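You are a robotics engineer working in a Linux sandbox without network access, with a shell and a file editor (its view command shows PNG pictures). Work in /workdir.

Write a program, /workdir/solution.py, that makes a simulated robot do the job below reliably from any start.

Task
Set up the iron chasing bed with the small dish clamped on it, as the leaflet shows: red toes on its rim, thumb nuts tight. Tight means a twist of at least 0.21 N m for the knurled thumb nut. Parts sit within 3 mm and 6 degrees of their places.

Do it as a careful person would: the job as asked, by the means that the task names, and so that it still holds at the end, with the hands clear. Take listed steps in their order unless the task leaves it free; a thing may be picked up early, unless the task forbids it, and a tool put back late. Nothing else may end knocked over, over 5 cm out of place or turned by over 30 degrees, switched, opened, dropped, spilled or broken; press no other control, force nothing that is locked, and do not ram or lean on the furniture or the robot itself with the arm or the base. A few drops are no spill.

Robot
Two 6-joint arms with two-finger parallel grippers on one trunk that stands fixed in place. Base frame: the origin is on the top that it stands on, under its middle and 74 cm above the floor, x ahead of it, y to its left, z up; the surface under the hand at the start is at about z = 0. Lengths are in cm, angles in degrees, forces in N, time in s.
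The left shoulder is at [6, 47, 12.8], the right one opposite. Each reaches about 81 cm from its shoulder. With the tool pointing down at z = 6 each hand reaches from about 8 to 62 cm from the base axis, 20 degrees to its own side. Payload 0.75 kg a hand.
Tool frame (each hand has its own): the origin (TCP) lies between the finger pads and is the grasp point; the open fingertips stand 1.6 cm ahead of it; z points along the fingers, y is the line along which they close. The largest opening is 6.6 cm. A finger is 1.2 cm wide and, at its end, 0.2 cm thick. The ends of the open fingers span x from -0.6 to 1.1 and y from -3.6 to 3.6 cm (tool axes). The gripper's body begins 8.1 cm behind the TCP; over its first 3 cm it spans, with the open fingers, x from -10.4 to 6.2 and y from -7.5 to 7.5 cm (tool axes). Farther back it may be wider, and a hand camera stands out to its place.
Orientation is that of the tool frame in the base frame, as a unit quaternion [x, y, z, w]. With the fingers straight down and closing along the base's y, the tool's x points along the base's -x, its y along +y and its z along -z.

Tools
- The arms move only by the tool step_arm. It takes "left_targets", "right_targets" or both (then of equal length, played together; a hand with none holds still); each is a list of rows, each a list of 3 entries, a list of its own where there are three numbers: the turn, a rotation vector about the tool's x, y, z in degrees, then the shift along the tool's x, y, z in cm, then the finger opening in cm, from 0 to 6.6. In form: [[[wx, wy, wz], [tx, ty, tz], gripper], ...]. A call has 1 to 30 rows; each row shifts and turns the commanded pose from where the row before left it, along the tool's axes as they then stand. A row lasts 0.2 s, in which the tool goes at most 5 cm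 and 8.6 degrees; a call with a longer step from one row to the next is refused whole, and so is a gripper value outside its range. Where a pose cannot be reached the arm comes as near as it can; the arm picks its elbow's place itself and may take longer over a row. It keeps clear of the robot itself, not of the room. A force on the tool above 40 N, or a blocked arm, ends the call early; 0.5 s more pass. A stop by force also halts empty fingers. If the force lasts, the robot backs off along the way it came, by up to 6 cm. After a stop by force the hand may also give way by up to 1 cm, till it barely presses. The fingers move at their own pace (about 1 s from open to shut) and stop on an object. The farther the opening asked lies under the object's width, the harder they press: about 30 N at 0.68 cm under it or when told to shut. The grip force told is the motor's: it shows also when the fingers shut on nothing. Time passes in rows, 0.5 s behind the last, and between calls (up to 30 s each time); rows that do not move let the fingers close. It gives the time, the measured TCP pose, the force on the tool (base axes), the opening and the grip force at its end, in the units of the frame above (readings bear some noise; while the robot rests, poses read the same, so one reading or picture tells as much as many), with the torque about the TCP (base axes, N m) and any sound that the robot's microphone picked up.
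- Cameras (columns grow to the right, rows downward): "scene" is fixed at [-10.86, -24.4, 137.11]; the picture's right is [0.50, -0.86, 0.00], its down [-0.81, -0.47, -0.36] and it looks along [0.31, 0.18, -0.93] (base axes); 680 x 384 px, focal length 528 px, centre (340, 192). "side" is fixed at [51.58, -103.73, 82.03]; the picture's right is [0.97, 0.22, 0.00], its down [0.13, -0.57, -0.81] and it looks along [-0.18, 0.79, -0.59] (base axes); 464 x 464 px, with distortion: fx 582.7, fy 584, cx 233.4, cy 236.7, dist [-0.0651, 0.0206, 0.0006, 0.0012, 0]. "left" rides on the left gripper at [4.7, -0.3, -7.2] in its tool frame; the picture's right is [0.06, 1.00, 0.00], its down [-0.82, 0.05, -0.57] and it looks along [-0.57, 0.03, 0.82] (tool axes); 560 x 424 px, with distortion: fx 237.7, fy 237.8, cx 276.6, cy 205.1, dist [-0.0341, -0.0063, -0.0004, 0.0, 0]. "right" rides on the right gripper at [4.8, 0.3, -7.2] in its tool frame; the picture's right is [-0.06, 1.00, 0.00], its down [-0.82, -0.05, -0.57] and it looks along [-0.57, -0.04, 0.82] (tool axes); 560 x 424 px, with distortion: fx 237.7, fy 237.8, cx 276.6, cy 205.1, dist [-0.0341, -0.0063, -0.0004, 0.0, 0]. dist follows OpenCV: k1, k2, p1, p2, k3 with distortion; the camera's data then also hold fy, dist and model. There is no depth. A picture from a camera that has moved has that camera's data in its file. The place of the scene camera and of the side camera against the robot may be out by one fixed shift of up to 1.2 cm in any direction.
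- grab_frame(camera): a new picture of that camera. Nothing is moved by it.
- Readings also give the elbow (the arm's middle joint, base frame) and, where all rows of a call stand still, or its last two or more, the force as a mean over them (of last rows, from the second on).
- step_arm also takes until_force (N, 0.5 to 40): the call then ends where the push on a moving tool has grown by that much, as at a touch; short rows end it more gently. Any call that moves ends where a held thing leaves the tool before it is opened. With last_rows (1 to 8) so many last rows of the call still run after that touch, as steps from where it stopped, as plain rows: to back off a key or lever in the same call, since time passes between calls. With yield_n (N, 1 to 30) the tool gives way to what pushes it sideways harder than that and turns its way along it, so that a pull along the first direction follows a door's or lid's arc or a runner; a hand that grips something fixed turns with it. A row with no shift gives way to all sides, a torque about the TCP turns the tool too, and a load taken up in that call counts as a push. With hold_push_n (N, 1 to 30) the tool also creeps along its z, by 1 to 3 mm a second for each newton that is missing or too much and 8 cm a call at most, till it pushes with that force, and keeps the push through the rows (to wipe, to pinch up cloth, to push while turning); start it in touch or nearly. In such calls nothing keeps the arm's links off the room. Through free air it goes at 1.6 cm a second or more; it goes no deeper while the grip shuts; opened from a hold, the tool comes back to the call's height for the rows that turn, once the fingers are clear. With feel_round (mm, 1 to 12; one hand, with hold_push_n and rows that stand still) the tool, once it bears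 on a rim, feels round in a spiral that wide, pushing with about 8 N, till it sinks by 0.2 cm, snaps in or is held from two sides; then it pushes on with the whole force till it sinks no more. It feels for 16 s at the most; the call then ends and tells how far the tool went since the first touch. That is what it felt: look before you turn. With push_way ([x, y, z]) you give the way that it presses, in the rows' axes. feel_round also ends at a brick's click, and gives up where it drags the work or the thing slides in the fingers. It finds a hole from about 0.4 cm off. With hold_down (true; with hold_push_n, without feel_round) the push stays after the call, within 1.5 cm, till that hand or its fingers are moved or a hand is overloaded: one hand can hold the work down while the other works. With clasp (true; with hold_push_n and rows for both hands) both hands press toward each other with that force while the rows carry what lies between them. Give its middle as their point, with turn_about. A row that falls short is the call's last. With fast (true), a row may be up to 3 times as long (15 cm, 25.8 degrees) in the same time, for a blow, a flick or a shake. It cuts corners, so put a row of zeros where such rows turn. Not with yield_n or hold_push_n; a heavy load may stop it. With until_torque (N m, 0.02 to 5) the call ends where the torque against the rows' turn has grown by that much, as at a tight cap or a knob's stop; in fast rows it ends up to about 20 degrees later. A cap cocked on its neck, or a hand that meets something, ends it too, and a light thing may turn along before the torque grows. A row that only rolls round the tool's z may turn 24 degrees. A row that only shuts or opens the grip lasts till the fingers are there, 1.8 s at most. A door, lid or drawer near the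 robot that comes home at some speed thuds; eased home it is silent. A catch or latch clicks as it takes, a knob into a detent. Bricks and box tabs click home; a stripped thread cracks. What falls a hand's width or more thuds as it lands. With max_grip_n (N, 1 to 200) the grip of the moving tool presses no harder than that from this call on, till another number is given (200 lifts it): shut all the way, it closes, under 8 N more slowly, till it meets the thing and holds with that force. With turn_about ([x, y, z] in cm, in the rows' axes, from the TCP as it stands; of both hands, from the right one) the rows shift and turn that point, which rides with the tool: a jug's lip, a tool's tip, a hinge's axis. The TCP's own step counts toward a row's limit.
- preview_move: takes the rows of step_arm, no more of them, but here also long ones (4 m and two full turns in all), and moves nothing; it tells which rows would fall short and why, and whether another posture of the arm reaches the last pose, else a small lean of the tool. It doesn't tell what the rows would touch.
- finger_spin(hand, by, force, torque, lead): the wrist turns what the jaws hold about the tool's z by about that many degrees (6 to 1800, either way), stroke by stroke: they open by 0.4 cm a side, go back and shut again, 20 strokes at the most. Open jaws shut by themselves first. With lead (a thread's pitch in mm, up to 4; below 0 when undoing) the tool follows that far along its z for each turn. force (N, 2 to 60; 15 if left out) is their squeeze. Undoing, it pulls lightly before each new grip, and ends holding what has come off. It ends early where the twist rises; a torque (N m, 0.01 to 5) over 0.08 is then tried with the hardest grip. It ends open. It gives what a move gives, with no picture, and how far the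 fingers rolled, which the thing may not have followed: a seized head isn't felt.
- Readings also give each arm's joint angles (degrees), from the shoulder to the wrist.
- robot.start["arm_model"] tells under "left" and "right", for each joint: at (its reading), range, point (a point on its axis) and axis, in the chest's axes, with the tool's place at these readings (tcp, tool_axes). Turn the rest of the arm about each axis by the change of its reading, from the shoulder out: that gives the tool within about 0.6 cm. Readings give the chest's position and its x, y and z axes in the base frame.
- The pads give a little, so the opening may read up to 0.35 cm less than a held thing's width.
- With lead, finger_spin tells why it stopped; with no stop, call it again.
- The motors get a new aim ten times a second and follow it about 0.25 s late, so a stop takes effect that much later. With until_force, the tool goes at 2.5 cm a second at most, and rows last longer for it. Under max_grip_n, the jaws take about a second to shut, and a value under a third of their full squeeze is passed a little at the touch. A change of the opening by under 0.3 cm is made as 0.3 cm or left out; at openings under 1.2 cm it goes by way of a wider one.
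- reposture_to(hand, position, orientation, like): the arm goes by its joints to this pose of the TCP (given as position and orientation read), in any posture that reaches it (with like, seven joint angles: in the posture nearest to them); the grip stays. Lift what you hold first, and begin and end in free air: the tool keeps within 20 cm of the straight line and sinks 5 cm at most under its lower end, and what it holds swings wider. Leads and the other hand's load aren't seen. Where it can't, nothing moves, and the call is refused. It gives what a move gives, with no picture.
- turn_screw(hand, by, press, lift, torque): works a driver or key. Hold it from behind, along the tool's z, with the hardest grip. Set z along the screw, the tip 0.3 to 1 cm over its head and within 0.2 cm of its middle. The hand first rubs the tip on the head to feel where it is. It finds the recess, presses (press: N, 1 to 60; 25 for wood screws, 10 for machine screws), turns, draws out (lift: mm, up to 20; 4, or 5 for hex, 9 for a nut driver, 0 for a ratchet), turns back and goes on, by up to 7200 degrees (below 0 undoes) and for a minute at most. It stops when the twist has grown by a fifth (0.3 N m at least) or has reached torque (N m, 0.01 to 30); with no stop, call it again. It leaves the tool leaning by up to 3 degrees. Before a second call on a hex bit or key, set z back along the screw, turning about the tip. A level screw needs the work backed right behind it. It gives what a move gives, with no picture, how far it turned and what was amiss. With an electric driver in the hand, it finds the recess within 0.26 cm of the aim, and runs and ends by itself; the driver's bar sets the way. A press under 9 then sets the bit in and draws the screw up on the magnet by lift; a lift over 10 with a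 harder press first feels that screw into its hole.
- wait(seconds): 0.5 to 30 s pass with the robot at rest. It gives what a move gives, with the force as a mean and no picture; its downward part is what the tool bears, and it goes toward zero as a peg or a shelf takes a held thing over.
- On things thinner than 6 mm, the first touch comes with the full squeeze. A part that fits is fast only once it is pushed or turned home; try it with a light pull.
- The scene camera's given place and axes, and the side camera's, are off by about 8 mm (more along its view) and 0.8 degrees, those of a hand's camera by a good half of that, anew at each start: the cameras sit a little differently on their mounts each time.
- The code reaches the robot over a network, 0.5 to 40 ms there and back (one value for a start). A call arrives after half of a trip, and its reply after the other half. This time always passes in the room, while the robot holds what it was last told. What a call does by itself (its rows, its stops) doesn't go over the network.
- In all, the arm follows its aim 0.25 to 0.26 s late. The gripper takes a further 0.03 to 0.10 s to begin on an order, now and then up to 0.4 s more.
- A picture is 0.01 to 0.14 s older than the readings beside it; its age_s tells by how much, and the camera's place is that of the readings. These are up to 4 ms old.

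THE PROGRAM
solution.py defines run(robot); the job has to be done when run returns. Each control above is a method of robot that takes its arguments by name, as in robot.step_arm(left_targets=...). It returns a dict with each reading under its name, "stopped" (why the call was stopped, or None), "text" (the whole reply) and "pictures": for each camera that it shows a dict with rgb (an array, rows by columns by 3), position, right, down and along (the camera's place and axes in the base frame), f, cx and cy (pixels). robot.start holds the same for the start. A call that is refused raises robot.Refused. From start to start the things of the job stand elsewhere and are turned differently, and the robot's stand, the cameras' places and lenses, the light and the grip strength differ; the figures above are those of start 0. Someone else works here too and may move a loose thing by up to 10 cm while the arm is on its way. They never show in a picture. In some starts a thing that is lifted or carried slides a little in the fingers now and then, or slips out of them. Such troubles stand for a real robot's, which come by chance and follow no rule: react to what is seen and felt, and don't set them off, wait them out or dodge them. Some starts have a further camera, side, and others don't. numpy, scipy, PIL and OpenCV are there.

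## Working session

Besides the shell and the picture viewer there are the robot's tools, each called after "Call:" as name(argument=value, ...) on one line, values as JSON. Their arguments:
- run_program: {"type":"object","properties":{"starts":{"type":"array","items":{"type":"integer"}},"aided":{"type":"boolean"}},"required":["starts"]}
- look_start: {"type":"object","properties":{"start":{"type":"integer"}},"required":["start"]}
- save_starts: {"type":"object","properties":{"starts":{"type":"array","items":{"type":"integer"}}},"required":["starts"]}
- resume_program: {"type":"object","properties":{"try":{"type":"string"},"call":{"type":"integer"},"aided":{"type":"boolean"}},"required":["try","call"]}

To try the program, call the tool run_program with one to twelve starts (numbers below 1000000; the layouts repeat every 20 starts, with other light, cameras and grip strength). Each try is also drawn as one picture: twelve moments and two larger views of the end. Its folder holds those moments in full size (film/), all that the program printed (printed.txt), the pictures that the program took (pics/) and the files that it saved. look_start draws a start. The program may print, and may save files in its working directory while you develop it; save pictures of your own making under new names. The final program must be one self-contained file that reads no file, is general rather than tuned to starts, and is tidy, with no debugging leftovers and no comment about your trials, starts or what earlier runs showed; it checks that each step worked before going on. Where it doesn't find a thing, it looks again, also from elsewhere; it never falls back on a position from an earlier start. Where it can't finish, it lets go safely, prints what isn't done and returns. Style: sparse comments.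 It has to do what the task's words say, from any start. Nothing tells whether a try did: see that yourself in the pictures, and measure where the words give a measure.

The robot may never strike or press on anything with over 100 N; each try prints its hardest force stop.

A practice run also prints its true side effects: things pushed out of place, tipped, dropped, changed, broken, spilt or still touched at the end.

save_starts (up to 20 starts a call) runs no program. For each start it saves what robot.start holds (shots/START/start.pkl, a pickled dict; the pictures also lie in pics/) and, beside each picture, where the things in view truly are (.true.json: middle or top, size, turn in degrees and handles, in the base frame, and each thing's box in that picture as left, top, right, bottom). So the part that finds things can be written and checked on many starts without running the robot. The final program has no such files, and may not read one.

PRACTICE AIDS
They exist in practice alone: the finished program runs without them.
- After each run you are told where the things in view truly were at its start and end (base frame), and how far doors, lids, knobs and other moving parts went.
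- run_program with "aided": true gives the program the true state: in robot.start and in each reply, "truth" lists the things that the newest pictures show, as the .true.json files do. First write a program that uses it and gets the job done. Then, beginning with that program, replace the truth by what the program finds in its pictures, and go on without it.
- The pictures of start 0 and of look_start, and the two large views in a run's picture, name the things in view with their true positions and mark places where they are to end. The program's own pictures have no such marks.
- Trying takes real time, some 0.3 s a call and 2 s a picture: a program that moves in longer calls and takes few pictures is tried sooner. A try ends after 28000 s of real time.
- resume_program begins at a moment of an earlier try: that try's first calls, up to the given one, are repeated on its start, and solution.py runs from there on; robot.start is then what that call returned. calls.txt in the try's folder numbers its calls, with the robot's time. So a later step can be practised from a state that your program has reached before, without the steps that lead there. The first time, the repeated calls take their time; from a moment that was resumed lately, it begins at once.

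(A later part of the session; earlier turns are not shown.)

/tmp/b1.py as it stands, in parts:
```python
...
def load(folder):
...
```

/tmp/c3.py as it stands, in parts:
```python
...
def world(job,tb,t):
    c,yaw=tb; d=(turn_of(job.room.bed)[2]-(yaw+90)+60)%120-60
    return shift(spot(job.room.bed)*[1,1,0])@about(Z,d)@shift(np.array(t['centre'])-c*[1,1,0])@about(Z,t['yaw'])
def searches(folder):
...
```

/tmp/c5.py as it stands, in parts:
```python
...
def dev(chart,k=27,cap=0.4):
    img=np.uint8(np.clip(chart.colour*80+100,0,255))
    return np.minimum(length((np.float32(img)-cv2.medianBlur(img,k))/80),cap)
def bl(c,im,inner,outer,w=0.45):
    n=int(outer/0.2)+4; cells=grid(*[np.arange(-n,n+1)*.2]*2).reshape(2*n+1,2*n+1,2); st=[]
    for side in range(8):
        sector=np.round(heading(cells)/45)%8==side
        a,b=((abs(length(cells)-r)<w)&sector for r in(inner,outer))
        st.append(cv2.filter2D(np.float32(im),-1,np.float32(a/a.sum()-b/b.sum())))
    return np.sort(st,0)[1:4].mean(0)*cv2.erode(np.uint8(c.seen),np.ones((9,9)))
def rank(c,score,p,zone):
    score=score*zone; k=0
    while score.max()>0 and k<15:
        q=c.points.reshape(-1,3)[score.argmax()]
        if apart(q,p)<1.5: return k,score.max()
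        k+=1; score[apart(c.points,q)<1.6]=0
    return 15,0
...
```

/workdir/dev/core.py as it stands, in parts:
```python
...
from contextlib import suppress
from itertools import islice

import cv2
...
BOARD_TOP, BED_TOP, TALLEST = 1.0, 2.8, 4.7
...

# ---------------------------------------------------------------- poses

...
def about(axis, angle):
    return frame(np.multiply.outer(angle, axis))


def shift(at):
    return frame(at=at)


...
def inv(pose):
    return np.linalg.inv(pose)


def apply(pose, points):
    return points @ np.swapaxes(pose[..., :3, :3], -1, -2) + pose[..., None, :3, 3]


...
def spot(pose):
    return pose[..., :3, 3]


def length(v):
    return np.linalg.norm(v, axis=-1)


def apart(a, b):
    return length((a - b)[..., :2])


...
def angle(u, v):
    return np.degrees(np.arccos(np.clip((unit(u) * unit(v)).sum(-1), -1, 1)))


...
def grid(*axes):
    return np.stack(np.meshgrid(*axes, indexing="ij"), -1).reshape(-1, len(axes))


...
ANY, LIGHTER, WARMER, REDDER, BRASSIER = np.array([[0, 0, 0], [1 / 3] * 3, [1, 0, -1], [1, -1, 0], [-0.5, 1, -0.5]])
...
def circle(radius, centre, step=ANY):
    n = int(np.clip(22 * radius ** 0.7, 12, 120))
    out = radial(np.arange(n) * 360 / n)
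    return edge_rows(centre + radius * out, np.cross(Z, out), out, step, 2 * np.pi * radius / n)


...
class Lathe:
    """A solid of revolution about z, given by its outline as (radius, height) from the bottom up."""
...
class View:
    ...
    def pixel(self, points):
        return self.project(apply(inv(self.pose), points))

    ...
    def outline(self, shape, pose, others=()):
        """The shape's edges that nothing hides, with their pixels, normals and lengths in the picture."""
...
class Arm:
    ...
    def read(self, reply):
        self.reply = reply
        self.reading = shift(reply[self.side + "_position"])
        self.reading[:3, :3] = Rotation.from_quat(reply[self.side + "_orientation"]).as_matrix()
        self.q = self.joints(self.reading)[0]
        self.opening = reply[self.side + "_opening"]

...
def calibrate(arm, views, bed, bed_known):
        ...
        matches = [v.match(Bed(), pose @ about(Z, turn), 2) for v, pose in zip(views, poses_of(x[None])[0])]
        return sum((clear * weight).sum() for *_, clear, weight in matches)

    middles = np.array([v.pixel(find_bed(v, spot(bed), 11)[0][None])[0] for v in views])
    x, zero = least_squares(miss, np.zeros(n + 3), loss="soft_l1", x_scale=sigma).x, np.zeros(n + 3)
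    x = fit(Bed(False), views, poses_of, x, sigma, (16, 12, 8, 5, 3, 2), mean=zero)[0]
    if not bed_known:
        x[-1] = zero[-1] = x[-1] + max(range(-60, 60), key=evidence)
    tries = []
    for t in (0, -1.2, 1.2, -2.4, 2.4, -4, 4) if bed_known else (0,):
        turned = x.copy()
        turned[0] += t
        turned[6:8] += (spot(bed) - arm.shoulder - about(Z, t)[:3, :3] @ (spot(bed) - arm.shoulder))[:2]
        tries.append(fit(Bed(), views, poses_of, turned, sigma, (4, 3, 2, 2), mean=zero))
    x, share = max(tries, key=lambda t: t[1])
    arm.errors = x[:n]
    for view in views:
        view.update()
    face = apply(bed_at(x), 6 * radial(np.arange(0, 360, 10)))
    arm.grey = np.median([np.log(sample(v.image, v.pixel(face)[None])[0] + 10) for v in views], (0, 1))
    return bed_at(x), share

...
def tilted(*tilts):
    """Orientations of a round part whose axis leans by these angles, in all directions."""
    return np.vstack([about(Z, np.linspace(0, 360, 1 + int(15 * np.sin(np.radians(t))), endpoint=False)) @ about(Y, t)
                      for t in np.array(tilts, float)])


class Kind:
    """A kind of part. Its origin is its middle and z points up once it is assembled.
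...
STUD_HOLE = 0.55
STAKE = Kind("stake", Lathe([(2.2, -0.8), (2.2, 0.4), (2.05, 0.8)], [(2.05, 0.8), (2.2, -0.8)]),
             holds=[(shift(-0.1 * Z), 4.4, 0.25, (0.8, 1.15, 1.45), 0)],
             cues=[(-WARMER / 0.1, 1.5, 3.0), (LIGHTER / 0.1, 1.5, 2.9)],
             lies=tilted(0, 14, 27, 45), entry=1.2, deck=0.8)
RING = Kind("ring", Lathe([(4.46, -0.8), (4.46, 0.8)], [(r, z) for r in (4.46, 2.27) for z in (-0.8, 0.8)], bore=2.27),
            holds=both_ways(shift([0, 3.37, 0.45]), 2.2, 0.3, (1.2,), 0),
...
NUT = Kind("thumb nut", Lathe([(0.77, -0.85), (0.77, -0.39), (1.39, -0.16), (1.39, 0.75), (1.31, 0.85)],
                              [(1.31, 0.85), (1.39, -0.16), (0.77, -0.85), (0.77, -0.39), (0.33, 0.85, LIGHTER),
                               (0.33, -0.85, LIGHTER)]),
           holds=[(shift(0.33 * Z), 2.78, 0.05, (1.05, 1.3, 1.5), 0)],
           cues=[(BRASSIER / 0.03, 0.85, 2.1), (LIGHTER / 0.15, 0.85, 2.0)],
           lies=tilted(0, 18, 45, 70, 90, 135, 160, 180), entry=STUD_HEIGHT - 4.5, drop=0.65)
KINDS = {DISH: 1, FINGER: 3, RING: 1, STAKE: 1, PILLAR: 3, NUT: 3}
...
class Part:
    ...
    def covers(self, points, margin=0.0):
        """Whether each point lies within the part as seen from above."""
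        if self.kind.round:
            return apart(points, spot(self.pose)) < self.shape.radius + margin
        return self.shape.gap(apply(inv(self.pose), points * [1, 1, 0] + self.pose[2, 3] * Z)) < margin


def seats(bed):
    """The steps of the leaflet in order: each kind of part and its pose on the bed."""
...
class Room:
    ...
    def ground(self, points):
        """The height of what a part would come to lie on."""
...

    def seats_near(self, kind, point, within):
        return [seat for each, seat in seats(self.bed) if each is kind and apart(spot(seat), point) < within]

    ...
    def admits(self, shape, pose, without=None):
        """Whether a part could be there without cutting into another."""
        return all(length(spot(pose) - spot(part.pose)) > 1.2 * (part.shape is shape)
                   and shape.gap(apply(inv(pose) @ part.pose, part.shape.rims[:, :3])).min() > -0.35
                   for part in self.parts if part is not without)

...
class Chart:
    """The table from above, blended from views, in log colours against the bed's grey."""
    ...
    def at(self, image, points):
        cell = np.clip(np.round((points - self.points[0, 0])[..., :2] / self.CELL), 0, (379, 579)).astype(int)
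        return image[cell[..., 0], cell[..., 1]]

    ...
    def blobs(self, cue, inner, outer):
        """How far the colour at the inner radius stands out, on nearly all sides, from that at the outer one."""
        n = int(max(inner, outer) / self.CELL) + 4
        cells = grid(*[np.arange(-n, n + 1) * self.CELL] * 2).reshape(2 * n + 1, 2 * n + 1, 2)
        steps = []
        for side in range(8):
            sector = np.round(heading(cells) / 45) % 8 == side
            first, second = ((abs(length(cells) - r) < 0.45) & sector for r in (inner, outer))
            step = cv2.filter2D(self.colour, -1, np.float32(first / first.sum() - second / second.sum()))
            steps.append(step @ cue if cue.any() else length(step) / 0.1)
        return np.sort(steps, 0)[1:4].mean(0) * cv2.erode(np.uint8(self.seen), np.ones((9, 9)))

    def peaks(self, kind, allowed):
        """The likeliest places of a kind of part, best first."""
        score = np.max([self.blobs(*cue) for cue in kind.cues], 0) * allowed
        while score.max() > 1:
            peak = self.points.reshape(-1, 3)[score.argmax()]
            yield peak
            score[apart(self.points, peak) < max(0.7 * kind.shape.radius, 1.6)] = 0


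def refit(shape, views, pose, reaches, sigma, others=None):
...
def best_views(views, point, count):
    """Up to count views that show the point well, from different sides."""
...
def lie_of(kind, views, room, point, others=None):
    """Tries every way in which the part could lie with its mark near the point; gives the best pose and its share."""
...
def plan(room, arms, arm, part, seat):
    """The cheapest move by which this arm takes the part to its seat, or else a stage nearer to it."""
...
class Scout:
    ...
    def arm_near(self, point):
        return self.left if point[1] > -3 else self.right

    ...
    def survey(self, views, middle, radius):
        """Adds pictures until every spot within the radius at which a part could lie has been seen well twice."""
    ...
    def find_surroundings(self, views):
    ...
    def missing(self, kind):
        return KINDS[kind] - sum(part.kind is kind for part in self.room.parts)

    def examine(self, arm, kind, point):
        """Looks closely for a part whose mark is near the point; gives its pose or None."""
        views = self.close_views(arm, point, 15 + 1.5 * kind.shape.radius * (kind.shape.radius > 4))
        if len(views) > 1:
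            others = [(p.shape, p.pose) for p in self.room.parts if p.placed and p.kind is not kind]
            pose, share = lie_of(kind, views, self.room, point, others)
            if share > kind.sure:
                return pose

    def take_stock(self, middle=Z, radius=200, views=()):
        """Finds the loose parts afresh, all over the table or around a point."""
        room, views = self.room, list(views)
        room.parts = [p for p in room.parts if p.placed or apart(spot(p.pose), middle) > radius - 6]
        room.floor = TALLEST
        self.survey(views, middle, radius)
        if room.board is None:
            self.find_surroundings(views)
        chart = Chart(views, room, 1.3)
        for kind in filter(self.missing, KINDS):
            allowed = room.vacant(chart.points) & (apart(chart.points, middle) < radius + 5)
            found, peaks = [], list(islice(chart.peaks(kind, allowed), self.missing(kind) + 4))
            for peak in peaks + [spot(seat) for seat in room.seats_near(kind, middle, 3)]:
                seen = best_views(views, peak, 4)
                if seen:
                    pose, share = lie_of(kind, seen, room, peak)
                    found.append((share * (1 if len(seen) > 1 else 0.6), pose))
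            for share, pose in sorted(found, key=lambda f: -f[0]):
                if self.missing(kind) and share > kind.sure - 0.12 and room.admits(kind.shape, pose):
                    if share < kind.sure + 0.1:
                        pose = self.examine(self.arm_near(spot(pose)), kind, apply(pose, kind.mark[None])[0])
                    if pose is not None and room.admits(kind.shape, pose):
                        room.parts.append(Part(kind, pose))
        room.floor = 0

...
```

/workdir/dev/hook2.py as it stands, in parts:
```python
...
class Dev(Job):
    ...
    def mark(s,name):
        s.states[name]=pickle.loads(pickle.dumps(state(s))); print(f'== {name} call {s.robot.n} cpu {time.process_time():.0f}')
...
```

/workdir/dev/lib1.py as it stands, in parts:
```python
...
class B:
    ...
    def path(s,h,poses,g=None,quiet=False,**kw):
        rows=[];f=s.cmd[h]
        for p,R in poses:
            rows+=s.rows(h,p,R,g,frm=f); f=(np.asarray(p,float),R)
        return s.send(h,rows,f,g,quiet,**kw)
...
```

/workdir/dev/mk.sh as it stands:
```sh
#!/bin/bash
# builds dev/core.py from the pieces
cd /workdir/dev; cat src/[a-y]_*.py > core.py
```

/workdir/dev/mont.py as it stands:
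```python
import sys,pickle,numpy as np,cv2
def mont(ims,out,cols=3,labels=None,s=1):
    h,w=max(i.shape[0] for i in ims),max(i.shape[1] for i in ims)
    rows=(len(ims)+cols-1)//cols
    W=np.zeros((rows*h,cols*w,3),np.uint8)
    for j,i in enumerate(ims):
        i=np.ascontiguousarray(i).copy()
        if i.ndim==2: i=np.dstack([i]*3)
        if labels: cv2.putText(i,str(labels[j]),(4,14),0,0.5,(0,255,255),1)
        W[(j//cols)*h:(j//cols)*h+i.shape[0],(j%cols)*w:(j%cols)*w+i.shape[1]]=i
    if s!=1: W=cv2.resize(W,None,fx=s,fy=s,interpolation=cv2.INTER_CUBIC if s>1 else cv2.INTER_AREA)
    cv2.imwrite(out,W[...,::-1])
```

```bash
cd /workdir; cat > /tmp/c6.py <<'E'
import sys; sys.path.insert(0,'/tmp'); sys.path.insert(0,'/workdir/dev')
src=open('/tmp/c5.py').read().split('R=[]')[0]; exec(src)
from mont import mont
ims=[]
for name in ('022_start308_871','027_start356_71','027_start361_765','027_start356_447'):
    d=np.load(f'/tmp/charts/{name}.npz'); c=Chart.__new__(Chart); c.points=grid(np.arange(-4,72,.2),np.arange(-58,58,.2),[0.0]).reshape(380,580,3); c.colour=np.float32(d['colour']); c.seen=d['seen']
    s=bl(c,dev(c),1.0,2.6)/.05*d['allowed']
    im=np.uint8(np.clip(np.exp(c.colour)*100*c.seen[...,None],0,255)); im=np.ascontiguousarray(im)
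    for k in range(12):
        i,j=np.unravel_index(s.argmax(),s.shape); cv2.circle(im,(int(j),int(i)),11,(255,0,0),1); s[apart(c.points,c.points[i,j])<1.6]=0
    ims.append(im[::-1,::-1])
mont(ims,'/tmp/m.png',2,s=1.4)
E
python3 /tmp/c6.py
```

```text
(no output)
```

View /tmp/m.png

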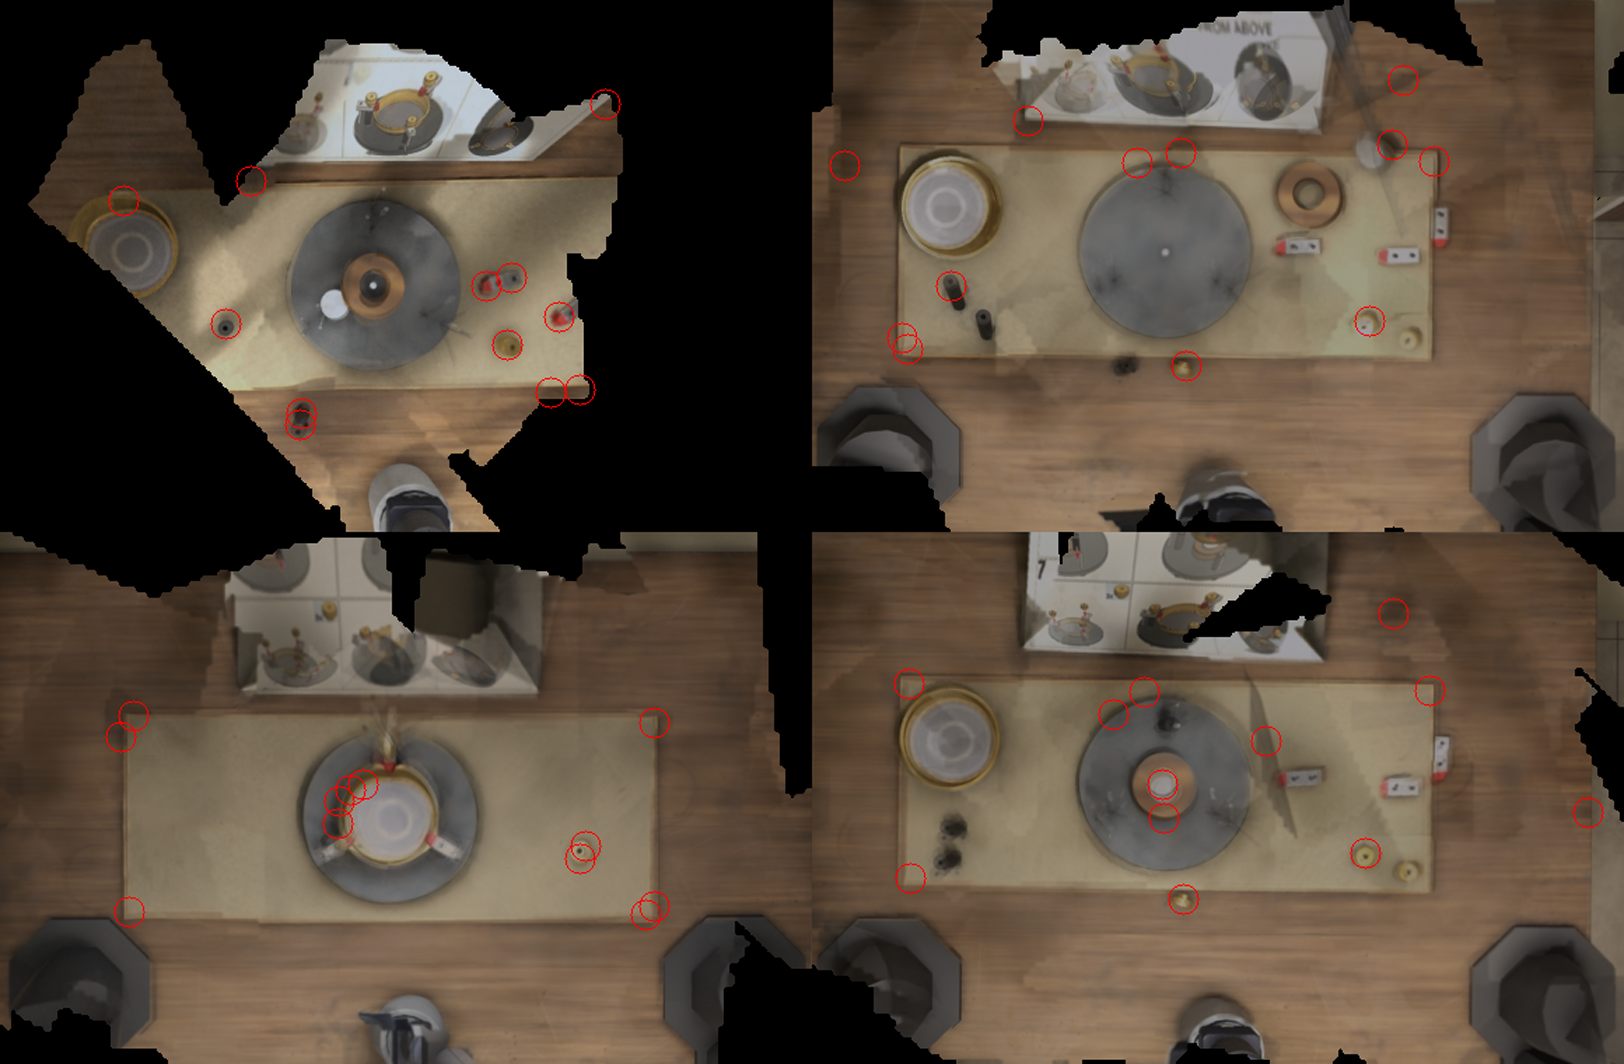

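```bash
cd /workdir; cat > /tmp/c7.py <<'E'
import sys; sys.path.insert(0,'/tmp')
exec(open('/tmp/c5.py').read().split('R=[]')[0])
R=[]
for f in sorted(glob.glob('/tmp/charts/*.npz'))[int(sys.argv[1])::2]:
    d=np.load(f); c=Chart.__new__(Chart); c.points=grid(np.arange(-4,72,.2),np.arange(-58,58,.2),[0.0]).reshape(380,580,3); c.colour=np.float32(d['colour']); c.seen=d['seen']
    nuts=[n for n in d['nuts'] if n[4]>=2 and c.at(d['allowed'],n[:3])]
    if not nuts: continue
    col=np.maximum(c.blobs(*NUT.cues[0]),c.blobs(*NUT.cues[1]))*d['allowed']
    onbed=apart(c.points,spot(d['bed']))<14
    felt=(abs(np.float32(d['z'])-2.3)<0.3)&d['allowed']&c.seen
    plain=cv2.erode(np.uint8(felt),cv2.getStructuringElement(cv2.MORPH_ELLIPSE,(13,13)))
    D=dev(c); 
    fine=np.minimum(length(cv2.GaussianBlur(c.colour,(0,0),1)-cv2.GaussianBlur(c.colour,(0,0),3)),0.1)
    S=[col,cv2.GaussianBlur(D,(0,0),4)*plain/.1,bl(c,D,1.0,2.6)/.05*plain,cv2.GaussianBlur(fine,(0,0),4)*plain/.02,bl(c,fine,0.9,2.8,0.6)/.01*plain,bl(c,fine,0.9,2.8,0.6)/.01*d['allowed']*~onbed]
    for n in nuts:
        others=np.all([apart(c.points,m[:3])>2.5 for m in d['nuts'] if apart(m[:3],n[:3])>2.5]+[c.seen],0)
        z=onbed if c.at(onbed,n[:3]) else ~onbed
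        r=[rank(c,s,n[:3],others*(z if i==0 else 1)) for i,s in enumerate(S)]
        R.append((f[12:-4],n,np.array([x[0] for x in r]),np.array([x[1] for x in r]),bool(c.at(felt,n[:3]))))
pickle.dump(R,open(f'/tmp/R{sys.argv[1]}.pkl','wb'))
E
OMP_NUM_THREADS=1 python3 /tmp/c7.py 0 & OMP_NUM_THREADS=1 python3 /tmp/c7.py 1; wait; python3 - <<'E'
import pickle,numpy as np
np.set_printoptions(precision=2,suppress=True,linewidth=190)
R=pickle.load(open('/tmp/R0.pkl','rb'))+pickle.load(open('/tmp/R1.pkl','rb'))
R.sort(key=lambda r:r[3][0])
for r in R[:26]: print(r[0],r[1],r[2],r[3],r[4])
F=[r for r in R if r[4]]; print(len(F),np.mean([r[2]<3 for r in F],0),np.mean([r[2]<1 for r in F],0), np.percentile([r[3] for r in F],[1,5,50],axis=0))
N=[r for r in R if not r[4]]; print(len(N),np.mean([r[2]<3 for r in N],0))
E
```

```text
022_start308_561 [ 23.51 -12.36   1.9    0.     3.  ] [15 15 15 15 15 15] [0 0 0 0 0 0] True
022_start308_812 [ 23.51 -12.36   1.9    0.     3.  ] [15 15 15 15 15 15] [0 0 0 0 0 0] True
022_start308_616 [ 23.51 -12.36   1.9    0.     3.  ] [15 15 15 15 15 15] [0 0 0 0 0 0] True
022_start308_751 [ 23.51 -12.36   1.9    0.     3.  ] [15 15 15 15 15 15] [0 0 0 0 0 0] True
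022_start308_871 [ 23.51 -12.36   1.9    0.     3.  ] [15 15 15 15 15 15] [0 0 0 0 0 0] True
026_start348_294 [ 22.4  -14.93   1.9    0.     4.  ] [15  0  0  0  0  0] [0.   2.42 4.16 4.1  5.99 5.99] True
027_start361_765 [ 26.29 -24.96   1.9  180.     4.  ] [6 2 0 0 0 0] [0.69 1.85 2.58 4.01 5.74 5.74] True
027_start356_377 [ 23.35 -27.37   1.9    0.     4.  ] [ 4  0  0  0  0 12] [0.72 2.62 1.73 4.48 3.12 3.12] True
027_start356_71 [ 23.35 -27.37   1.9    0.     4.  ] [ 9  0  1  1  1 15] [0.73 2.52 1.44 4.38 2.03 0.  ] True
027_start361_882 [ 26.29 -24.96   1.9  180.     2.  ] [5 2 0 0 0 0] [0.86 2.05 2.96 4.06 6.34 6.34] True
026_start348_541 [ 22.4  -14.93   1.9    0.     3.  ] [0 1 0 0 0 0] [0.94 2.15 2.86 4.17 7.12 7.12] True
026_start348_73 [ 22.4  -14.93   1.9    0.     4.  ] [2 3 0 0 0 0] [0.99 2.44 4.13 4.13 5.48 5.48] True
026_start348_827 [ 24.56 -31.32   1.9    0.     4.  ] [1 2 0 0 1 1] [1.06 2.42 2.83 4.28 3.74 3.74] True
027_start356_447 [ 23.35 -27.37   1.9    0.     3.  ] [ 2  8  2  1  3 15] [1.09 2.37 1.88 4.13 2.91 0.  ] True
024_start336_745 [ 23.14 -27.52   1.9    0.     2.  ] [ 1  0  0  0  0 15] [1.14 2.92 2.76 4.34 2.77 0.  ] True
027_start353_126 [ 17.66 -26.16   1.9    0.     3.  ] [ 4  7  0 14 15  7] [1.19 2.   1.3  2.62 0.   3.1 ] True
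027_start360_615 [ 26.54 -24.11   1.9    0.     3.  ] [0 0 0 0 0 0] [1.22 3.32 6.14 4.49 6.68 6.68] True
026_start349_70 [ 20.3  -31.09   1.9    0.     4.  ] [1 0 0 0 0 0] [1.23 2.67 3.64 4.15 5.94 5.94] True
022_start306_71 [ 24.81 -26.73   1.9    0.     3.  ] [ 2 15 15 15 15  8] [1.26 0.   0.   0.   0.   3.26] False
027_start360_71 [ 25.7  -18.81   1.9    0.     4.  ] [3 0 0 0 0 0] [1.27 2.81 3.19 4.53 4.77 4.77] True
026_start343_71 [ 26.33 -29.93   1.9    0.     4.  ] [ 0 15 15 15 15  0] [1.28 0.   0.   0.   0.   4.3 ] False
026_start344_70 [ 25.96 -12.26   1.9    0.     4.  ] [0 2 0 0 0 0] [1.32 3.03 4.52 4.51 6.87 6.87] True
026_start349_172 [ 20.3  -31.09   1.9    0.     2.  ] [0 0 0 0 0 0] [1.34 3.33 5.16 4.52 5.56 5.56] True
026_start348_559 [ 24.56 -31.32   1.9    0.     3.  ] [2 0 0 0 0 3] [1.35 3.05 3.44 4.48 3.65 3.65] True
024_start328_72 [ 24.45 -31.41   1.9    0.     2.  ] [ 1  0  0  0  0 12] [1.36 3.   4.18 4.48 3.08 3.08] True
027_start353_270 [ 17.66 -26.16   1.9    0.     4.  ] [ 1  3 15  2 15  3] [1.39 2.02 0.   3.61 0.   3.63] True
105 [0.89 0.75 0.83 0.87 0.83 0.64] [0.71 0.58 0.75 0.76 0.72 0.55] [[0.   0.   0.   0.   0.   0.  ]
 [0.14 0.   0.   0.52 0.   0.  ]
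 [2.19 2.89 3.38 4.36 4.29 4.29]]
189 [0.98 0.   0.   0.   0.   0.69]
```

```bash
cd /workdir; python3 - <<'E'
import re
def sub(f,a,b):
    p='dev/src/'+f; s=open(p).read(); assert s.count(a)==1,(f,a); open(p,'w').write(s.replace(a,b))
sub('a_geo.py','from itertools import islice\n','from itertools import islice, product\n')
sub('f_parts.py','''STAKE = Kind("stake", Lathe([(2.2, -0.8), (2.2, 0.4), (2.05, 0.8)], [(2.05, 0.8), (2.2, -0.8)]),
             holds=[(shift(-0.1 * Z), 4.4, 0.25, (0.8, 1.15, 1.45), 0)],
             cues=[(-WARMER / 0.1, 1.5, 3.0), (LIGHTER / 0.1, 1.5, 2.9)],
             lies=tilted(0, 14, 27, 45), entry=1.2, deck=0.8)
''','''STAKE = Kind("stake", Lathe([(2.2, -0.8), (2.2, 0.4), (2.05, 0.8)], [(2.05, 0.8), (2.2, -0.8), (0.55, -0.8, LIGHTER)]),
             holds=[(shift(-0.1 * Z), 4.4, 0.25, (0.8, 1.15, 1.45), 0), (shift(-0.45 * Z), 4.4, 0.25, (1.45,), 8),
                    (shift(0.3 * Z), 4.4, 0.25, (1.45,), 8)],
             cues=[(-WARMER / 0.1, 1.5, 3.0), (LIGHTER / 0.1, 1.5, 2.9)],
             lies=tilted(0, 14, 27, 45, 90, 160, 180), entry=1.2, deck=0.8)
''')
sub('g_room.py','''    def seats_near(self, kind, point, within):''','''    def carriers(self, kind):
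        """The loose parts on or in which one of this kind may have landed."""
        return [p for p in self.parts if not p.placed and p.kind.deck is not None and p.shape.radius > kind.shape.radius]

    def seats_near(self, kind, point, within):''')
sub('h_find.py','''            steps.append(step @ cue if cue.any() else length(step) / 0.1)
''','''            steps.append(step @ cue)
''')
sub('h_find.py','''    def peaks(self, kind, allowed):
        """The likeliest places of a kind of part, best first."""
        score = np.max([self.blobs(*cue) for cue in kind.cues], 0) * allowed
        while score.max() > 1:
            peak = self.points.reshape(-1, 3)[score.argmax()]
            yield peak
            score[apart(self.points, peak) < max(0.7 * kind.shape.radius, 1.6)] = 0
''','''    def specks(self, plain):
        """How much fine detail there is around each spot inside a plain area."""
        detail = length(cv2.GaussianBlur(self.colour, (0, 0), 1) - cv2.GaussianBlur(self.colour, (0, 0), 3))
        inside = cv2.erode(np.uint8(plain & self.seen), cv2.getStructuringElement(cv2.MORPH_ELLIPSE, (13, 13)))
        return cv2.GaussianBlur(np.minimum(detail / 0.04, 2.5), (0, 0), 4) * inside

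    def peaks(self, score, spacing):
        """The places that score highest, best first."""
        while score.max() > 1:
            peak = self.points.reshape(-1, 3)[score.argmax()]
            yield peak
            score = score * (apart(self.points, peak) > spacing)
''')
sub('h_find.py','''    tries = []
    for lie in kind.lies:
        middles = (point - lie[:3, :3] @ kind.mark) * [1, 1, 0] + offsets
        hull = middles[:, None] + apply(lie, kind.shape.hull)
        middles[:, 2] = (room.ground(hull) - hull[..., 2]).max(1)
''','''    tries, decks = [], [p.pose[2, 3] + p.kind.deck for p in room.carriers(kind) if p.covers(point)]
    for lie, deck in product(kind.lies, [0] + decks):
        middles = (point - lie[:3, :3] @ kind.mark) * [1, 1, 0] + offsets
        hull = middles[:, None] + apply(lie, kind.shape.hull)
        middles[:, 2] = (np.maximum(room.ground(hull), deck) - hull[..., 2]).max(1)
''')
sub('j_scout.py','''            others = [(p.shape, p.pose) for p in self.room.parts if p.placed and p.kind is not kind]
            pose, share = lie_of(kind, views, self.room, point, others)
''','''            others = [p for p in self.room.parts if p.placed and p.kind is not kind]
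            others += [p for p in self.room.carriers(kind) if p.covers(point)]
            pose, share = lie_of(kind, views, self.room, point, [(p.shape, p.pose) for p in others])
''')
s=open('dev/src/j_scout.py').read()
i=s.index('    def take_stock('); j=s.index('# ------',i) if '# ------' in s[i:] else len(s)
tail=s[j:]
new='''    def places(self, kind, chart, near, stacked):
        """Where a part of this kind may be: on or in loose parts, or else on the table and on the bed."""
        room, colour = self.room, np.max([chart.blobs(*cue) for cue in kind.cues], 0)
        vacant, on_bed = room.vacant(chart.points) & near, apart(chart.points, spot(room.bed)) < 14
        if stacked:
            scores = [colour * part.covers(chart.points) for part in room.carriers(kind)]
        else:
            scores = [colour * (vacant & ~on_bed), colour * (vacant & on_bed)]
            if kind is NUT:
                # Brass can have the very colour of the felt.
                scores.append(chart.specks(vacant & (room.ground(chart.points) == BOARD_TOP)))
        spacing, count = max(0.7 * kind.shape.radius, 1.6), self.missing(kind) + 3
        return [peak for score in scores for peak in islice(chart.peaks(score, spacing), count)]

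    def identify(self, kind, views, places):
        """Takes on the parts that the views show at these places, after a closer look at doubtful ones."""
        room, found = self.room, []
        for place in places:
            seen = best_views(views, place, 4)
            if seen:
                pose, share = lie_of(kind, seen, room, place)
                found.append((share * (1 if len(seen) > 1 else 0.6), pose))
        for share, pose in sorted(found, key=lambda f: -f[0]):
            if self.missing(kind) and share > kind.sure - 0.12 and room.admits(kind.shape, pose):
                if share < kind.sure + 0.1:
                    pose = self.examine(self.arm_near(spot(pose)), kind, apply(pose, kind.mark[None])[0])
                if pose is not None and room.admits(kind.shape, pose):
                    room.parts.append(Part(kind, pose))

    def take_stock(self, middle=Z, radius=200, views=(), stacked=False):
        """Finds the loose parts afresh, all over the table or around a point, and if asked on each other."""
        room, views = self.room, list(views)
        room.parts = [p for p in room.parts if p.placed or apart(spot(p.pose), middle) > radius - 6]
        room.floor = TALLEST
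        self.survey(views, middle, radius)
        if room.board is None:
            self.find_surroundings(views)
        chart = Chart(views, room, 1.3)
        near = apart(chart.points, middle) < radius + 5
        for kind in filter(self.missing, KINDS):
            seated = [spot(seat) for seat in room.seats_near(kind, middle, 3)]
            self.identify(kind, views, self.places(kind, chart, near, False) + seated)
            if stacked and self.missing(kind):
                self.identify(kind, views, self.places(kind, chart, near, True))
        room.floor = 0

    def search(self, middle):
        """Looks for whatever is missing, first around the point and then everywhere."""
        for radius, stacked in ((17, False), (200, True)):
            if any(self.missing(kind) for kind in KINDS):
                self.take_stock(middle, radius, stacked=stacked)
'''
print(repr(s[i:][-200:]))
open('dev/src/j_scout.py','w').write(s[:i]+new+('\n\n'+tail if tail else s[len(s.rstrip('\n'))+1:]))
E
dev/mk.sh; awk 'length>120' dev/core.py; grep -n "stacked=stacked" -A6 dev/core.py
cat > /tmp/c8.py <<'E'
import sys; sys.path.insert(0,'/tmp')
from b1 import *
L,job,state,view=load('027_start353'); state('end'); room=job.room
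idx=list(range(len(L['pics'])))
near=[view(i) for i in idx if L['pics'][i]['cam']=='right' and L['pics'][i]['n']>130][:40]
p0=np.array([39.9,-10,2.5]); vs=best_views(near,p0,4); print([length(spot(v.pose)-p0) for v in vs])
ring=[(p.shape,p.pose) for p in room.carriers(STAKE) if p.covers(p0)]
for others in(None,ring):
    pose,sh=lie_of(STAKE,vs,room,p0,others); print(spot(pose),angle(pose[:3,2],Z),sh)
for r in(0.45,0.5,0.55,0.6,0.65,0.7):
  for step in (LIGHTER,ANY):
    s=Lathe([(2.2,-0.8),(2.2,0.4),(2.05,0.8)],[(2.05,0.8),(2.2,-0.8),(r,-0.8,step)]); print(r,refit(s,vs,pose,(3,2,2),(0.4,10),ring)[1],end=' | ')
  print()
print(refit(STAKE.shape,vs,pose@about(X,180.),(3,2,2),(0.4,10),ring)[1])
part=Part(STAKE,pose); room.parts.append(part); print(room.admits(STAKE.shape,pose,part))
for a in job.arms:
    m=plan(room,job.arms,a,part,seats(room.bed)[0][1]); print(a.side,m and (m.cost,m.final,spot(m.goal),angle(m.goal[:3,2],Z),m.opening))
E
python3 /tmp/c8.py
```

```text
'r is missing, first around the point and then everywhere."""\n        for radius in (17, 200):\n            if any(self.missing(kind) for kind in KINDS):\n                self.take_stock(middle, radius)\n'
        return [p for p in self.parts if not p.placed and p.kind.deck is not None and p.shape.radius > kind.shape.radius]
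1389:                self.take_stock(middle, radius, stacked=stacked)
1390-
1391-
1392-# ---------------------------------------------------------------- the job
1393-
1394-class Job(Scout):
1395-    # Where a part that does not go on is tried next: sideways, and turned about its stud.
[np.float64(14.38837119767979), np.float64(15.611589290580048), np.float64(17.758888399470987), np.float64(26.606640803112928)]
[39.9  -9.98  2.47] 17.283019150268686 0.45776935846645783
[39.91 -9.97  2.49] 17.42081568372855 0.5386623868793269
0.45 0.5260224198650391 | 0.45 0.5260224198650391 | 
0.5 0.5260224198650391 | 0.5 0.5260224198650391 | 
0.55 0.5260224198650391 | 0.55 0.5260224198650391 | 
0.6 0.5260224198650391 | 0.6 0.5260224198650391 | 
0.65 0.5260224198650391 | 0.65 0.5260224198650391 | 
0.7 0.5260224198650391 | 0.7 0.5260224198650391 | 
0.47659841023529137
True
left None
right None
```

```bash
cd /workdir; cat >> /tmp/c8.py <<'E'
sys.path.insert(0,'/workdir/dev'); from mont import mont
inv_pose=refit(STAKE.shape,vs,pose@about(X,180.),(3,2,2),(0.4,10),ring)[0]
for r in(0.45,0.5,0.55,0.6,0.65,0.7):
  for step in (LIGHTER,ANY):
    s=Lathe([(2.2,-0.8),(2.2,0.4),(2.05,0.8)],[(2.05,0.8),(2.2,-0.8),(r,-0.8,step)]); print(r,refit(s,vs,inv_pose,(3,2,2),(0.4,10),ring)[1],end=' | ')
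  print()
ims=[]
for P in(pose,inv_pose):
  for v in vs:
    u=v.pixel(np.array([p0]))[0].astype(int)-60; im=cv2.resize(np.uint8(v.image)[max(u[1],0):,max(u[0],0):][:120,:120],None,fx=3,fy=3,interpolation=cv2.INTER_CUBIC); u=np.maximum(u,0)
    e,uv,_,_=v.outline(STAKE.shape,inv(v.pose)@P,[(s,inv(v.pose)@p) for s,p in ring])
    for q in uv: cv2.circle(im,tuple(np.int32((q-u+0.33)*3).tolist()),1,(255,0,0),-1)
    ims.append(im)
mont(ims,'/tmp/m.png',4)
E
python3 /tmp/c8.py | tail -6
```

```text
0.45 0.4498062154806627 | 0.45 0.46037568303987153 | 
0.5 0.4550711745070143 | 0.5 0.467239730522856 | 
0.55 0.4777999752269626 | 0.55 0.4912573346792849 | 
0.6 0.514272778185426 | 0.6 0.5548579992624002 | 
0.65 0.5675573366917673 | 0.65 0.5883831700644749 | 
0.7 0.5500276738722012 | 0.7 0.5516510640561363 | 
```

View /tmp/m.png

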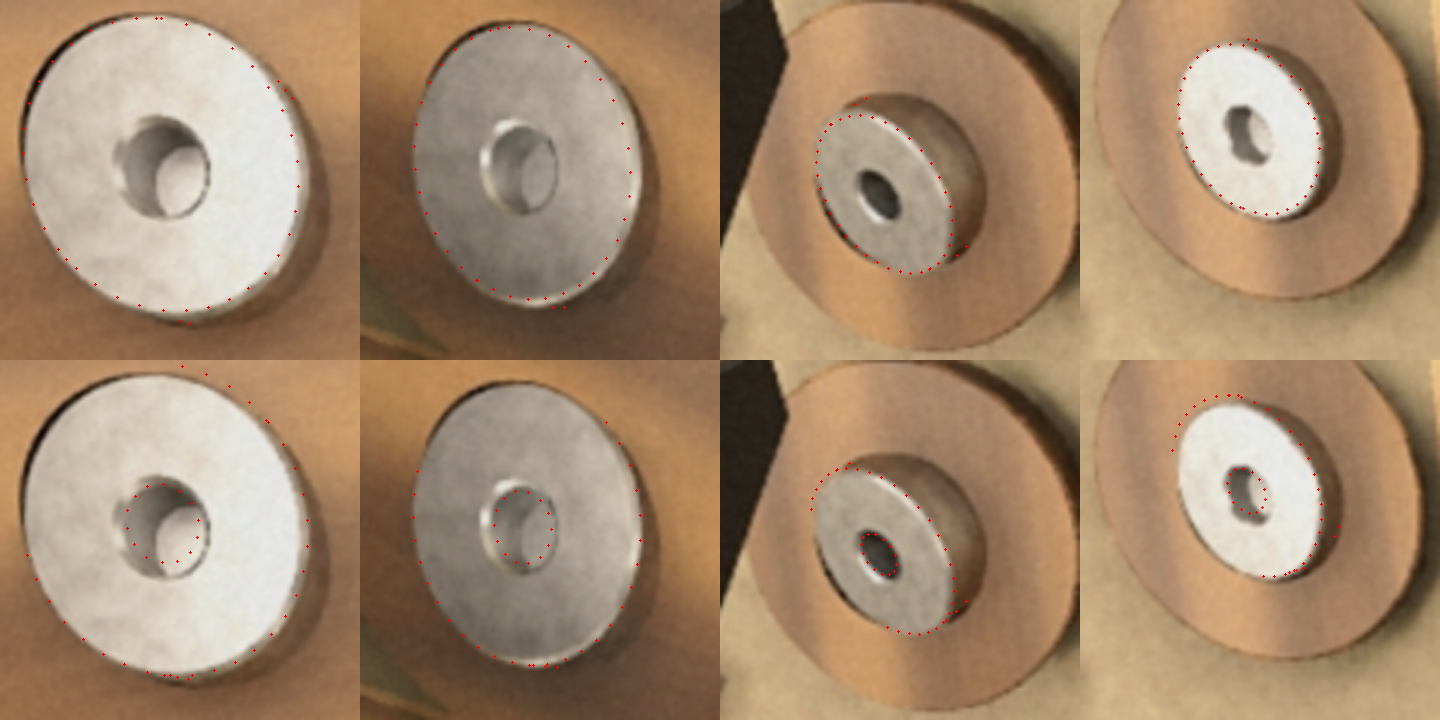

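```bash
cd /workdir; sed -i 's/(0.55, -0.8, LIGHTER)\]/(0.66, -0.8)]/' dev/src/f_parts.py
python3 - <<'E'
p='/workdir/dev/src/g_room.py'; s=open(p).read()
s=s.replace('''        return [p for p in self.parts if not p.placed and p.kind.deck is not None and p.shape.radius > kind.shape.radius]
''','''        flat = [p for p in self.parts if not p.placed and p.kind.deck is not None]
        return [p for p in flat if p.shape.radius > kind.shape.radius]
'''); open(p,'w').write(s)
E
dev/mk.sh; python3 /tmp/c8.py | sed -n '2,3p;10,13p'
cat > /tmp/c9.py <<'E'
import sys; sys.path.insert(0,'/tmp')
from c3 import *
for folder in sys.argv[1:]:
    L,job,state,view=load(folder); P=L['pics']; state('0'); room=job.room; n0,n1=L['states']['0']['n'],L['states'].get('1',L['states']['end'])['n']; tb=L['states']['0']['tb']
    idx=[i for i,p in enumerate(P) if n0<p['n']<n1 and p['tag'].endswith('choose/examine')]
    out=[]
    for a,b in list(zip(idx[::2],idx[1::2]))[:3]:
        T=[t for t in P[b]['truth'] if 'stake' in t['name']]
        if not T: continue
        w=spot(world(job,tb,T[0])); vs=[view(a),view(b)]; pose,sh=lie_of(STAKE,vs,room,w+[0.3,-0.3,0])
        fl=refit(STAKE.shape,vs,pose@about(X,180.),(4,3,2,2),(0.4,10))[1]
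        out.append(f'tilt {angle(pose[:3,2],Z):.0f}/{T[0]["tilt"]} sh {sh:.2f} flipped {fl:.2f} dz {pose[2,3]-w[2]:.2f}')
    print(folder,' | '.join(out))
E
ls -d runs/02[2467]_*/log.pkl | cut -d/ -f2 | OMP_NUM_THREADS=1 timeout 560 xargs -P2 -n6 python3 /tmp/c9.py
```

```text
[39.91 -9.88  2.47] 158.0355746742984 0.5385587325640651
[39.91 -9.88  2.46] 158.0635237368808 0.5862849012502013
0.5188878508226125
True
left None
right (np.float64(59.01091167658745), False, array([19.5, -4.5,  1.8]), np.float64(179.99988540334746), 6.0)
022_start302 tilt 22/22 sh 0.54 flipped 0.31 dz 0.03
022_start306 tilt 0/0 sh 0.63 flipped 0.32 dz 0.23
022_start307 tilt 0/0 sh 0.56 flipped 0.33 dz 0.13
022_start308 tilt 1/0 sh 0.44 flipped 0.29 dz 0.00
022_start310 tilt 1/0 sh 0.60 flipped 0.33 dz 0.08
022_start311 tilt 1/0 sh 0.69 flipped 0.35 dz -0.26
022_start312 tilt 0/0 sh 0.65 flipped 0.29 dz 0.07
022_start313 tilt 1/0 sh 0.70 flipped 0.31 dz 0.04
022_start314 tilt 2/0 sh 0.48 flipped 0.26 dz 0.09
022_start316 tilt 1/0 sh 0.47 flipped 0.34 dz -0.03
022_start318 tilt 0/0 sh 0.68 flipped 0.40 dz 0.27 | tilt 1/0 sh 0.68 flipped 0.36 dz 0.30
022_start333 tilt 1/0 sh 0.70 flipped 0.30 dz 0.10
024_start329 tilt 22/21 sh 0.51 flipped 0.26 dz 0.06
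024_start335 tilt 0/0 sh 0.72 flipped 0.37 dz 0.12
024_start336 tilt 1/0 sh 0.57 flipped 0.38 dz -0.09
024_start337 tilt 27/25 sh 0.60 flipped 0.37 dz 0.14
024_start338 tilt 1/0 sh 0.59 flipped 0.37 dz 0.06 | tilt 2/0 sh 0.49 flipped 0.26 dz 0.00
024_start339 tilt 2/0 sh 0.62 flipped 0.36 dz -0.00
024_start320 tilt 2/0 sh 0.47 flipped 0.28 dz -0.03
024_start321 tilt 1/0 sh 0.62 flipped 0.31 dz 0.02
024_start322 tilt 23/22 sh 0.62 flipped 0.39 dz 0.09 | tilt 1/0 sh 0.67 flipped 0.30 dz 0.06
024_start323 tilt 0/0 sh 0.73 flipped 0.27 dz 0.04
024_start325 tilt 23/22 sh 0.49 flipped 0.26 dz -0.06
024_start328 tilt 1/0 sh 0.64 flipped 0.30 dz -0.02 | tilt 2/0 sh 0.57 flipped 0.27 dz 0.04
026_start340 tilt 0/0 sh 0.69 flipped 0.23 dz 0.14
026_start341 tilt 2/0 sh 0.69 flipped 0.33 dz -0.00 | tilt 1/0 sh 0.60 flipped 0.34 dz 0.09
026_start342 tilt 22/22 sh 0.51 flipped 0.31 dz -0.04
026_start343 tilt 0/0 sh 0.67 flipped 0.30 dz 0.04 | tilt 1/0 sh 0.71 flipped 0.31 dz 0.03
026_start344 tilt 0/0 sh 0.59 flipped 0.30 dz 0.02
026_start345 tilt 22/22 sh 0.54 flipped 0.36 dz 0.14
026_start346 tilt 0/0 sh 0.58 flipped 0.34 dz 0.06
026_start347 tilt 1/0 sh 0.49 flipped 0.27 dz 0.18 | tilt 30/30 sh 0.42 flipped 0.27 dz 0.11
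026_start348 tilt 0/0 sh 0.51 flipped 0.28 dz 0.04
026_start349 tilt 23/21 sh 0.40 flipped 0.24 dz 0.18
026_start350 tilt 1/0 sh 0.55 flipped 0.31 dz 0.08 | tilt 1/0 sh 0.65 flipped 0.28 dz 0.10
026_start351 tilt 0/0 sh 0.59 flipped 0.34 dz -0.03
027_start357 tilt 25/25 sh 0.66 flipped 0.36 dz 0.09
027_start358 tilt 0/0 sh 0.52 flipped 0.31 dz 0.32
027_start359 tilt 1/0 sh 0.74 flipped 0.34 dz 0.07
027_start360 tilt 2/0 sh 0.58 flipped 0.30 dz 0.01
027_start361 tilt 2/0 sh 0.61 flipped 0.28 dz -0.08
027_start362 tilt 23/22 sh 0.68 flipped 0.39 dz 0.08
027_start351 tilt 1/0 sh 0.60 flipped 0.35 dz 0.04 | tilt 0/0 sh 0.63 flipped 0.22 dz 0.12
027_start352 tilt 0/0 sh 0.70 flipped 0.28 dz 0.07 | tilt 1/0 sh 0.67 flipped 0.37 dz 0.10
027_start353 tilt 1/0 sh 0.68 flipped 0.33 dz 0.08
027_start354 tilt 1/0 sh 0.71 flipped 0.36 dz 0.09 | tilt 0/0 sh 0.62 flipped 0.29 dz 0.08
027_start355 tilt 0/0 sh 0.73 flipped 0.27 dz 0.02
027_start356 tilt 2/0 sh 0.60 flipped 0.31 dz 0.01
```

```bash
cd /workdir; cat > /tmp/d1.py <<'E'
import sys; sys.path.insert(0,'/tmp')
from c3 import *
def replay(job,views,things,stacked):
    asked=[]
    job.survey=lambda *a:None
    def ex(arm,kind,point):
        t=[p for k,p,_ in things if k is kind and apart(spot(p),point)<3.2]
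        asked.append(kind.name[:6]+('+' if t else '-')); 
        return lie_of(kind,best_views(views,point,4),job.room,point)[0] if t else None
    job.examine=ex; t=time.time(); job.take_stock(views=views,stacked=stacked)
    loose=[p for p in job.room.parts if not p.placed]
    ph=[(p.kind.name,spot(p.pose)) for p in loose if not any(k is p.kind and length(spot(q)-spot(p.pose))<1.6 for k,q,_ in things)]
    return f'missing {[(k.name,job.missing(k)) for k in KINDS if job.missing(k)]} phantom {ph} examined {asked} {time.time()-t:.0f}s'
for arg in sys.argv[1:]:
    folder,_,which=arg.partition(':'); which=[int(w) for w in which.split(',')] if which else [0]
    for j,(job,st,n,views,things) in enumerate(searches(folder)):
        if j in which: print(folder,st,n,len(views),replay(job,views,things,j>0),flush=True)
        if j>=max(which): break
E
grep -c take_stock runs/027_start35[23]/log.txt runs/027_start361/log.txt; grep -n take_stock runs/027_start35[23]/log.txt runs/027_start361/log.txt | cut -c1-110 | awk -F: '{c[$1]++; if(c[$1]<10) print c[$1]-1,$0}'
```

```text
runs/027_start352/log.txt:20
runs/027_start353/log.txt:17
runs/027_start361/log.txt:21
0 runs/027_start352/log.txt:5:  105 take_stock missing [] cpu 22
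1 runs/027_start352/log.txt:13:  143 take_stock missing [] cpu 25
2 runs/027_start352/log.txt:55:  263 take_stock missing [] cpu 41
3 runs/027_start352/log.txt:86:  355 take_stock missing [] cpu 71
4 runs/027_start352/log.txt:118:  430 take_stock missing [('pillar', 1)] cpu 83
5 runs/027_start352/log.txt:121:  496 take_stock missing [('pillar', 1)] cpu 94
6 runs/027_start352/log.txt:123:  514 take_stock missing [('pillar', 1)] cpu 96
7 runs/027_start352/log.txt:128:  587 take_stock missing [('pillar', 1)] cpu 109
8 runs/027_start352/log.txt:131:  609 take_stock missing [('pillar', 1)] cpu 113
0 runs/027_start353/log.txt:5:  99 take_stock missing [] cpu 20
1 runs/027_start353/log.txt:13:  135 take_stock missing [('stake', 1)] cpu 26
2 runs/027_start353/log.txt:14:  182 take_stock missing [('stake', 1)] cpu 39
3 runs/027_start353/log.txt:17:  201 take_stock missing [('stake', 1)] cpu 41
4 runs/027_start353/log.txt:19:  248 take_stock missing [('stake', 1)] cpu 55
5 runs/027_start353/log.txt:22:  267 take_stock missing [('stake', 1)] cpu 57
6 runs/027_start353/log.txt:23:  308 take_stock missing [('stake', 1)] cpu 70
7 runs/027_start353/log.txt:27:  337 take_stock missing [('stake', 1)] cpu 73
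8 runs/027_start353/log.txt:28:  382 take_stock missing [('stake', 1)] cpu 86
0 runs/027_start361/log.txt:8:  117 take_stock missing [('pillar', 1)] cpu 21
1 runs/027_start361/log.txt:31:  192 take_stock missing [('pillar', 1)] cpu 29
2 runs/027_start361/log.txt:32:  241 take_stock missing [] cpu 41
3 runs/027_start361/log.txt:106:  389 take_stock missing [] cpu 59
4 runs/027_start361/log.txt:131:  492 take_stock missing [] cpu 72
5 runs/027_start361/log.txt:225:  775 take_stock missing [('thumb nut', 1)] cpu 96
6 runs/027_start361/log.txt:227:  830 take_stock missing [('thumb nut', 1)] cpu 103
7 runs/027_start361/log.txt:234:  879 take_stock missing [('thumb nut', 1)] cpu 114
8 runs/027_start361/log.txt:236:  931 take_stock missing [('thumb nut', 1)] cpu 121
```

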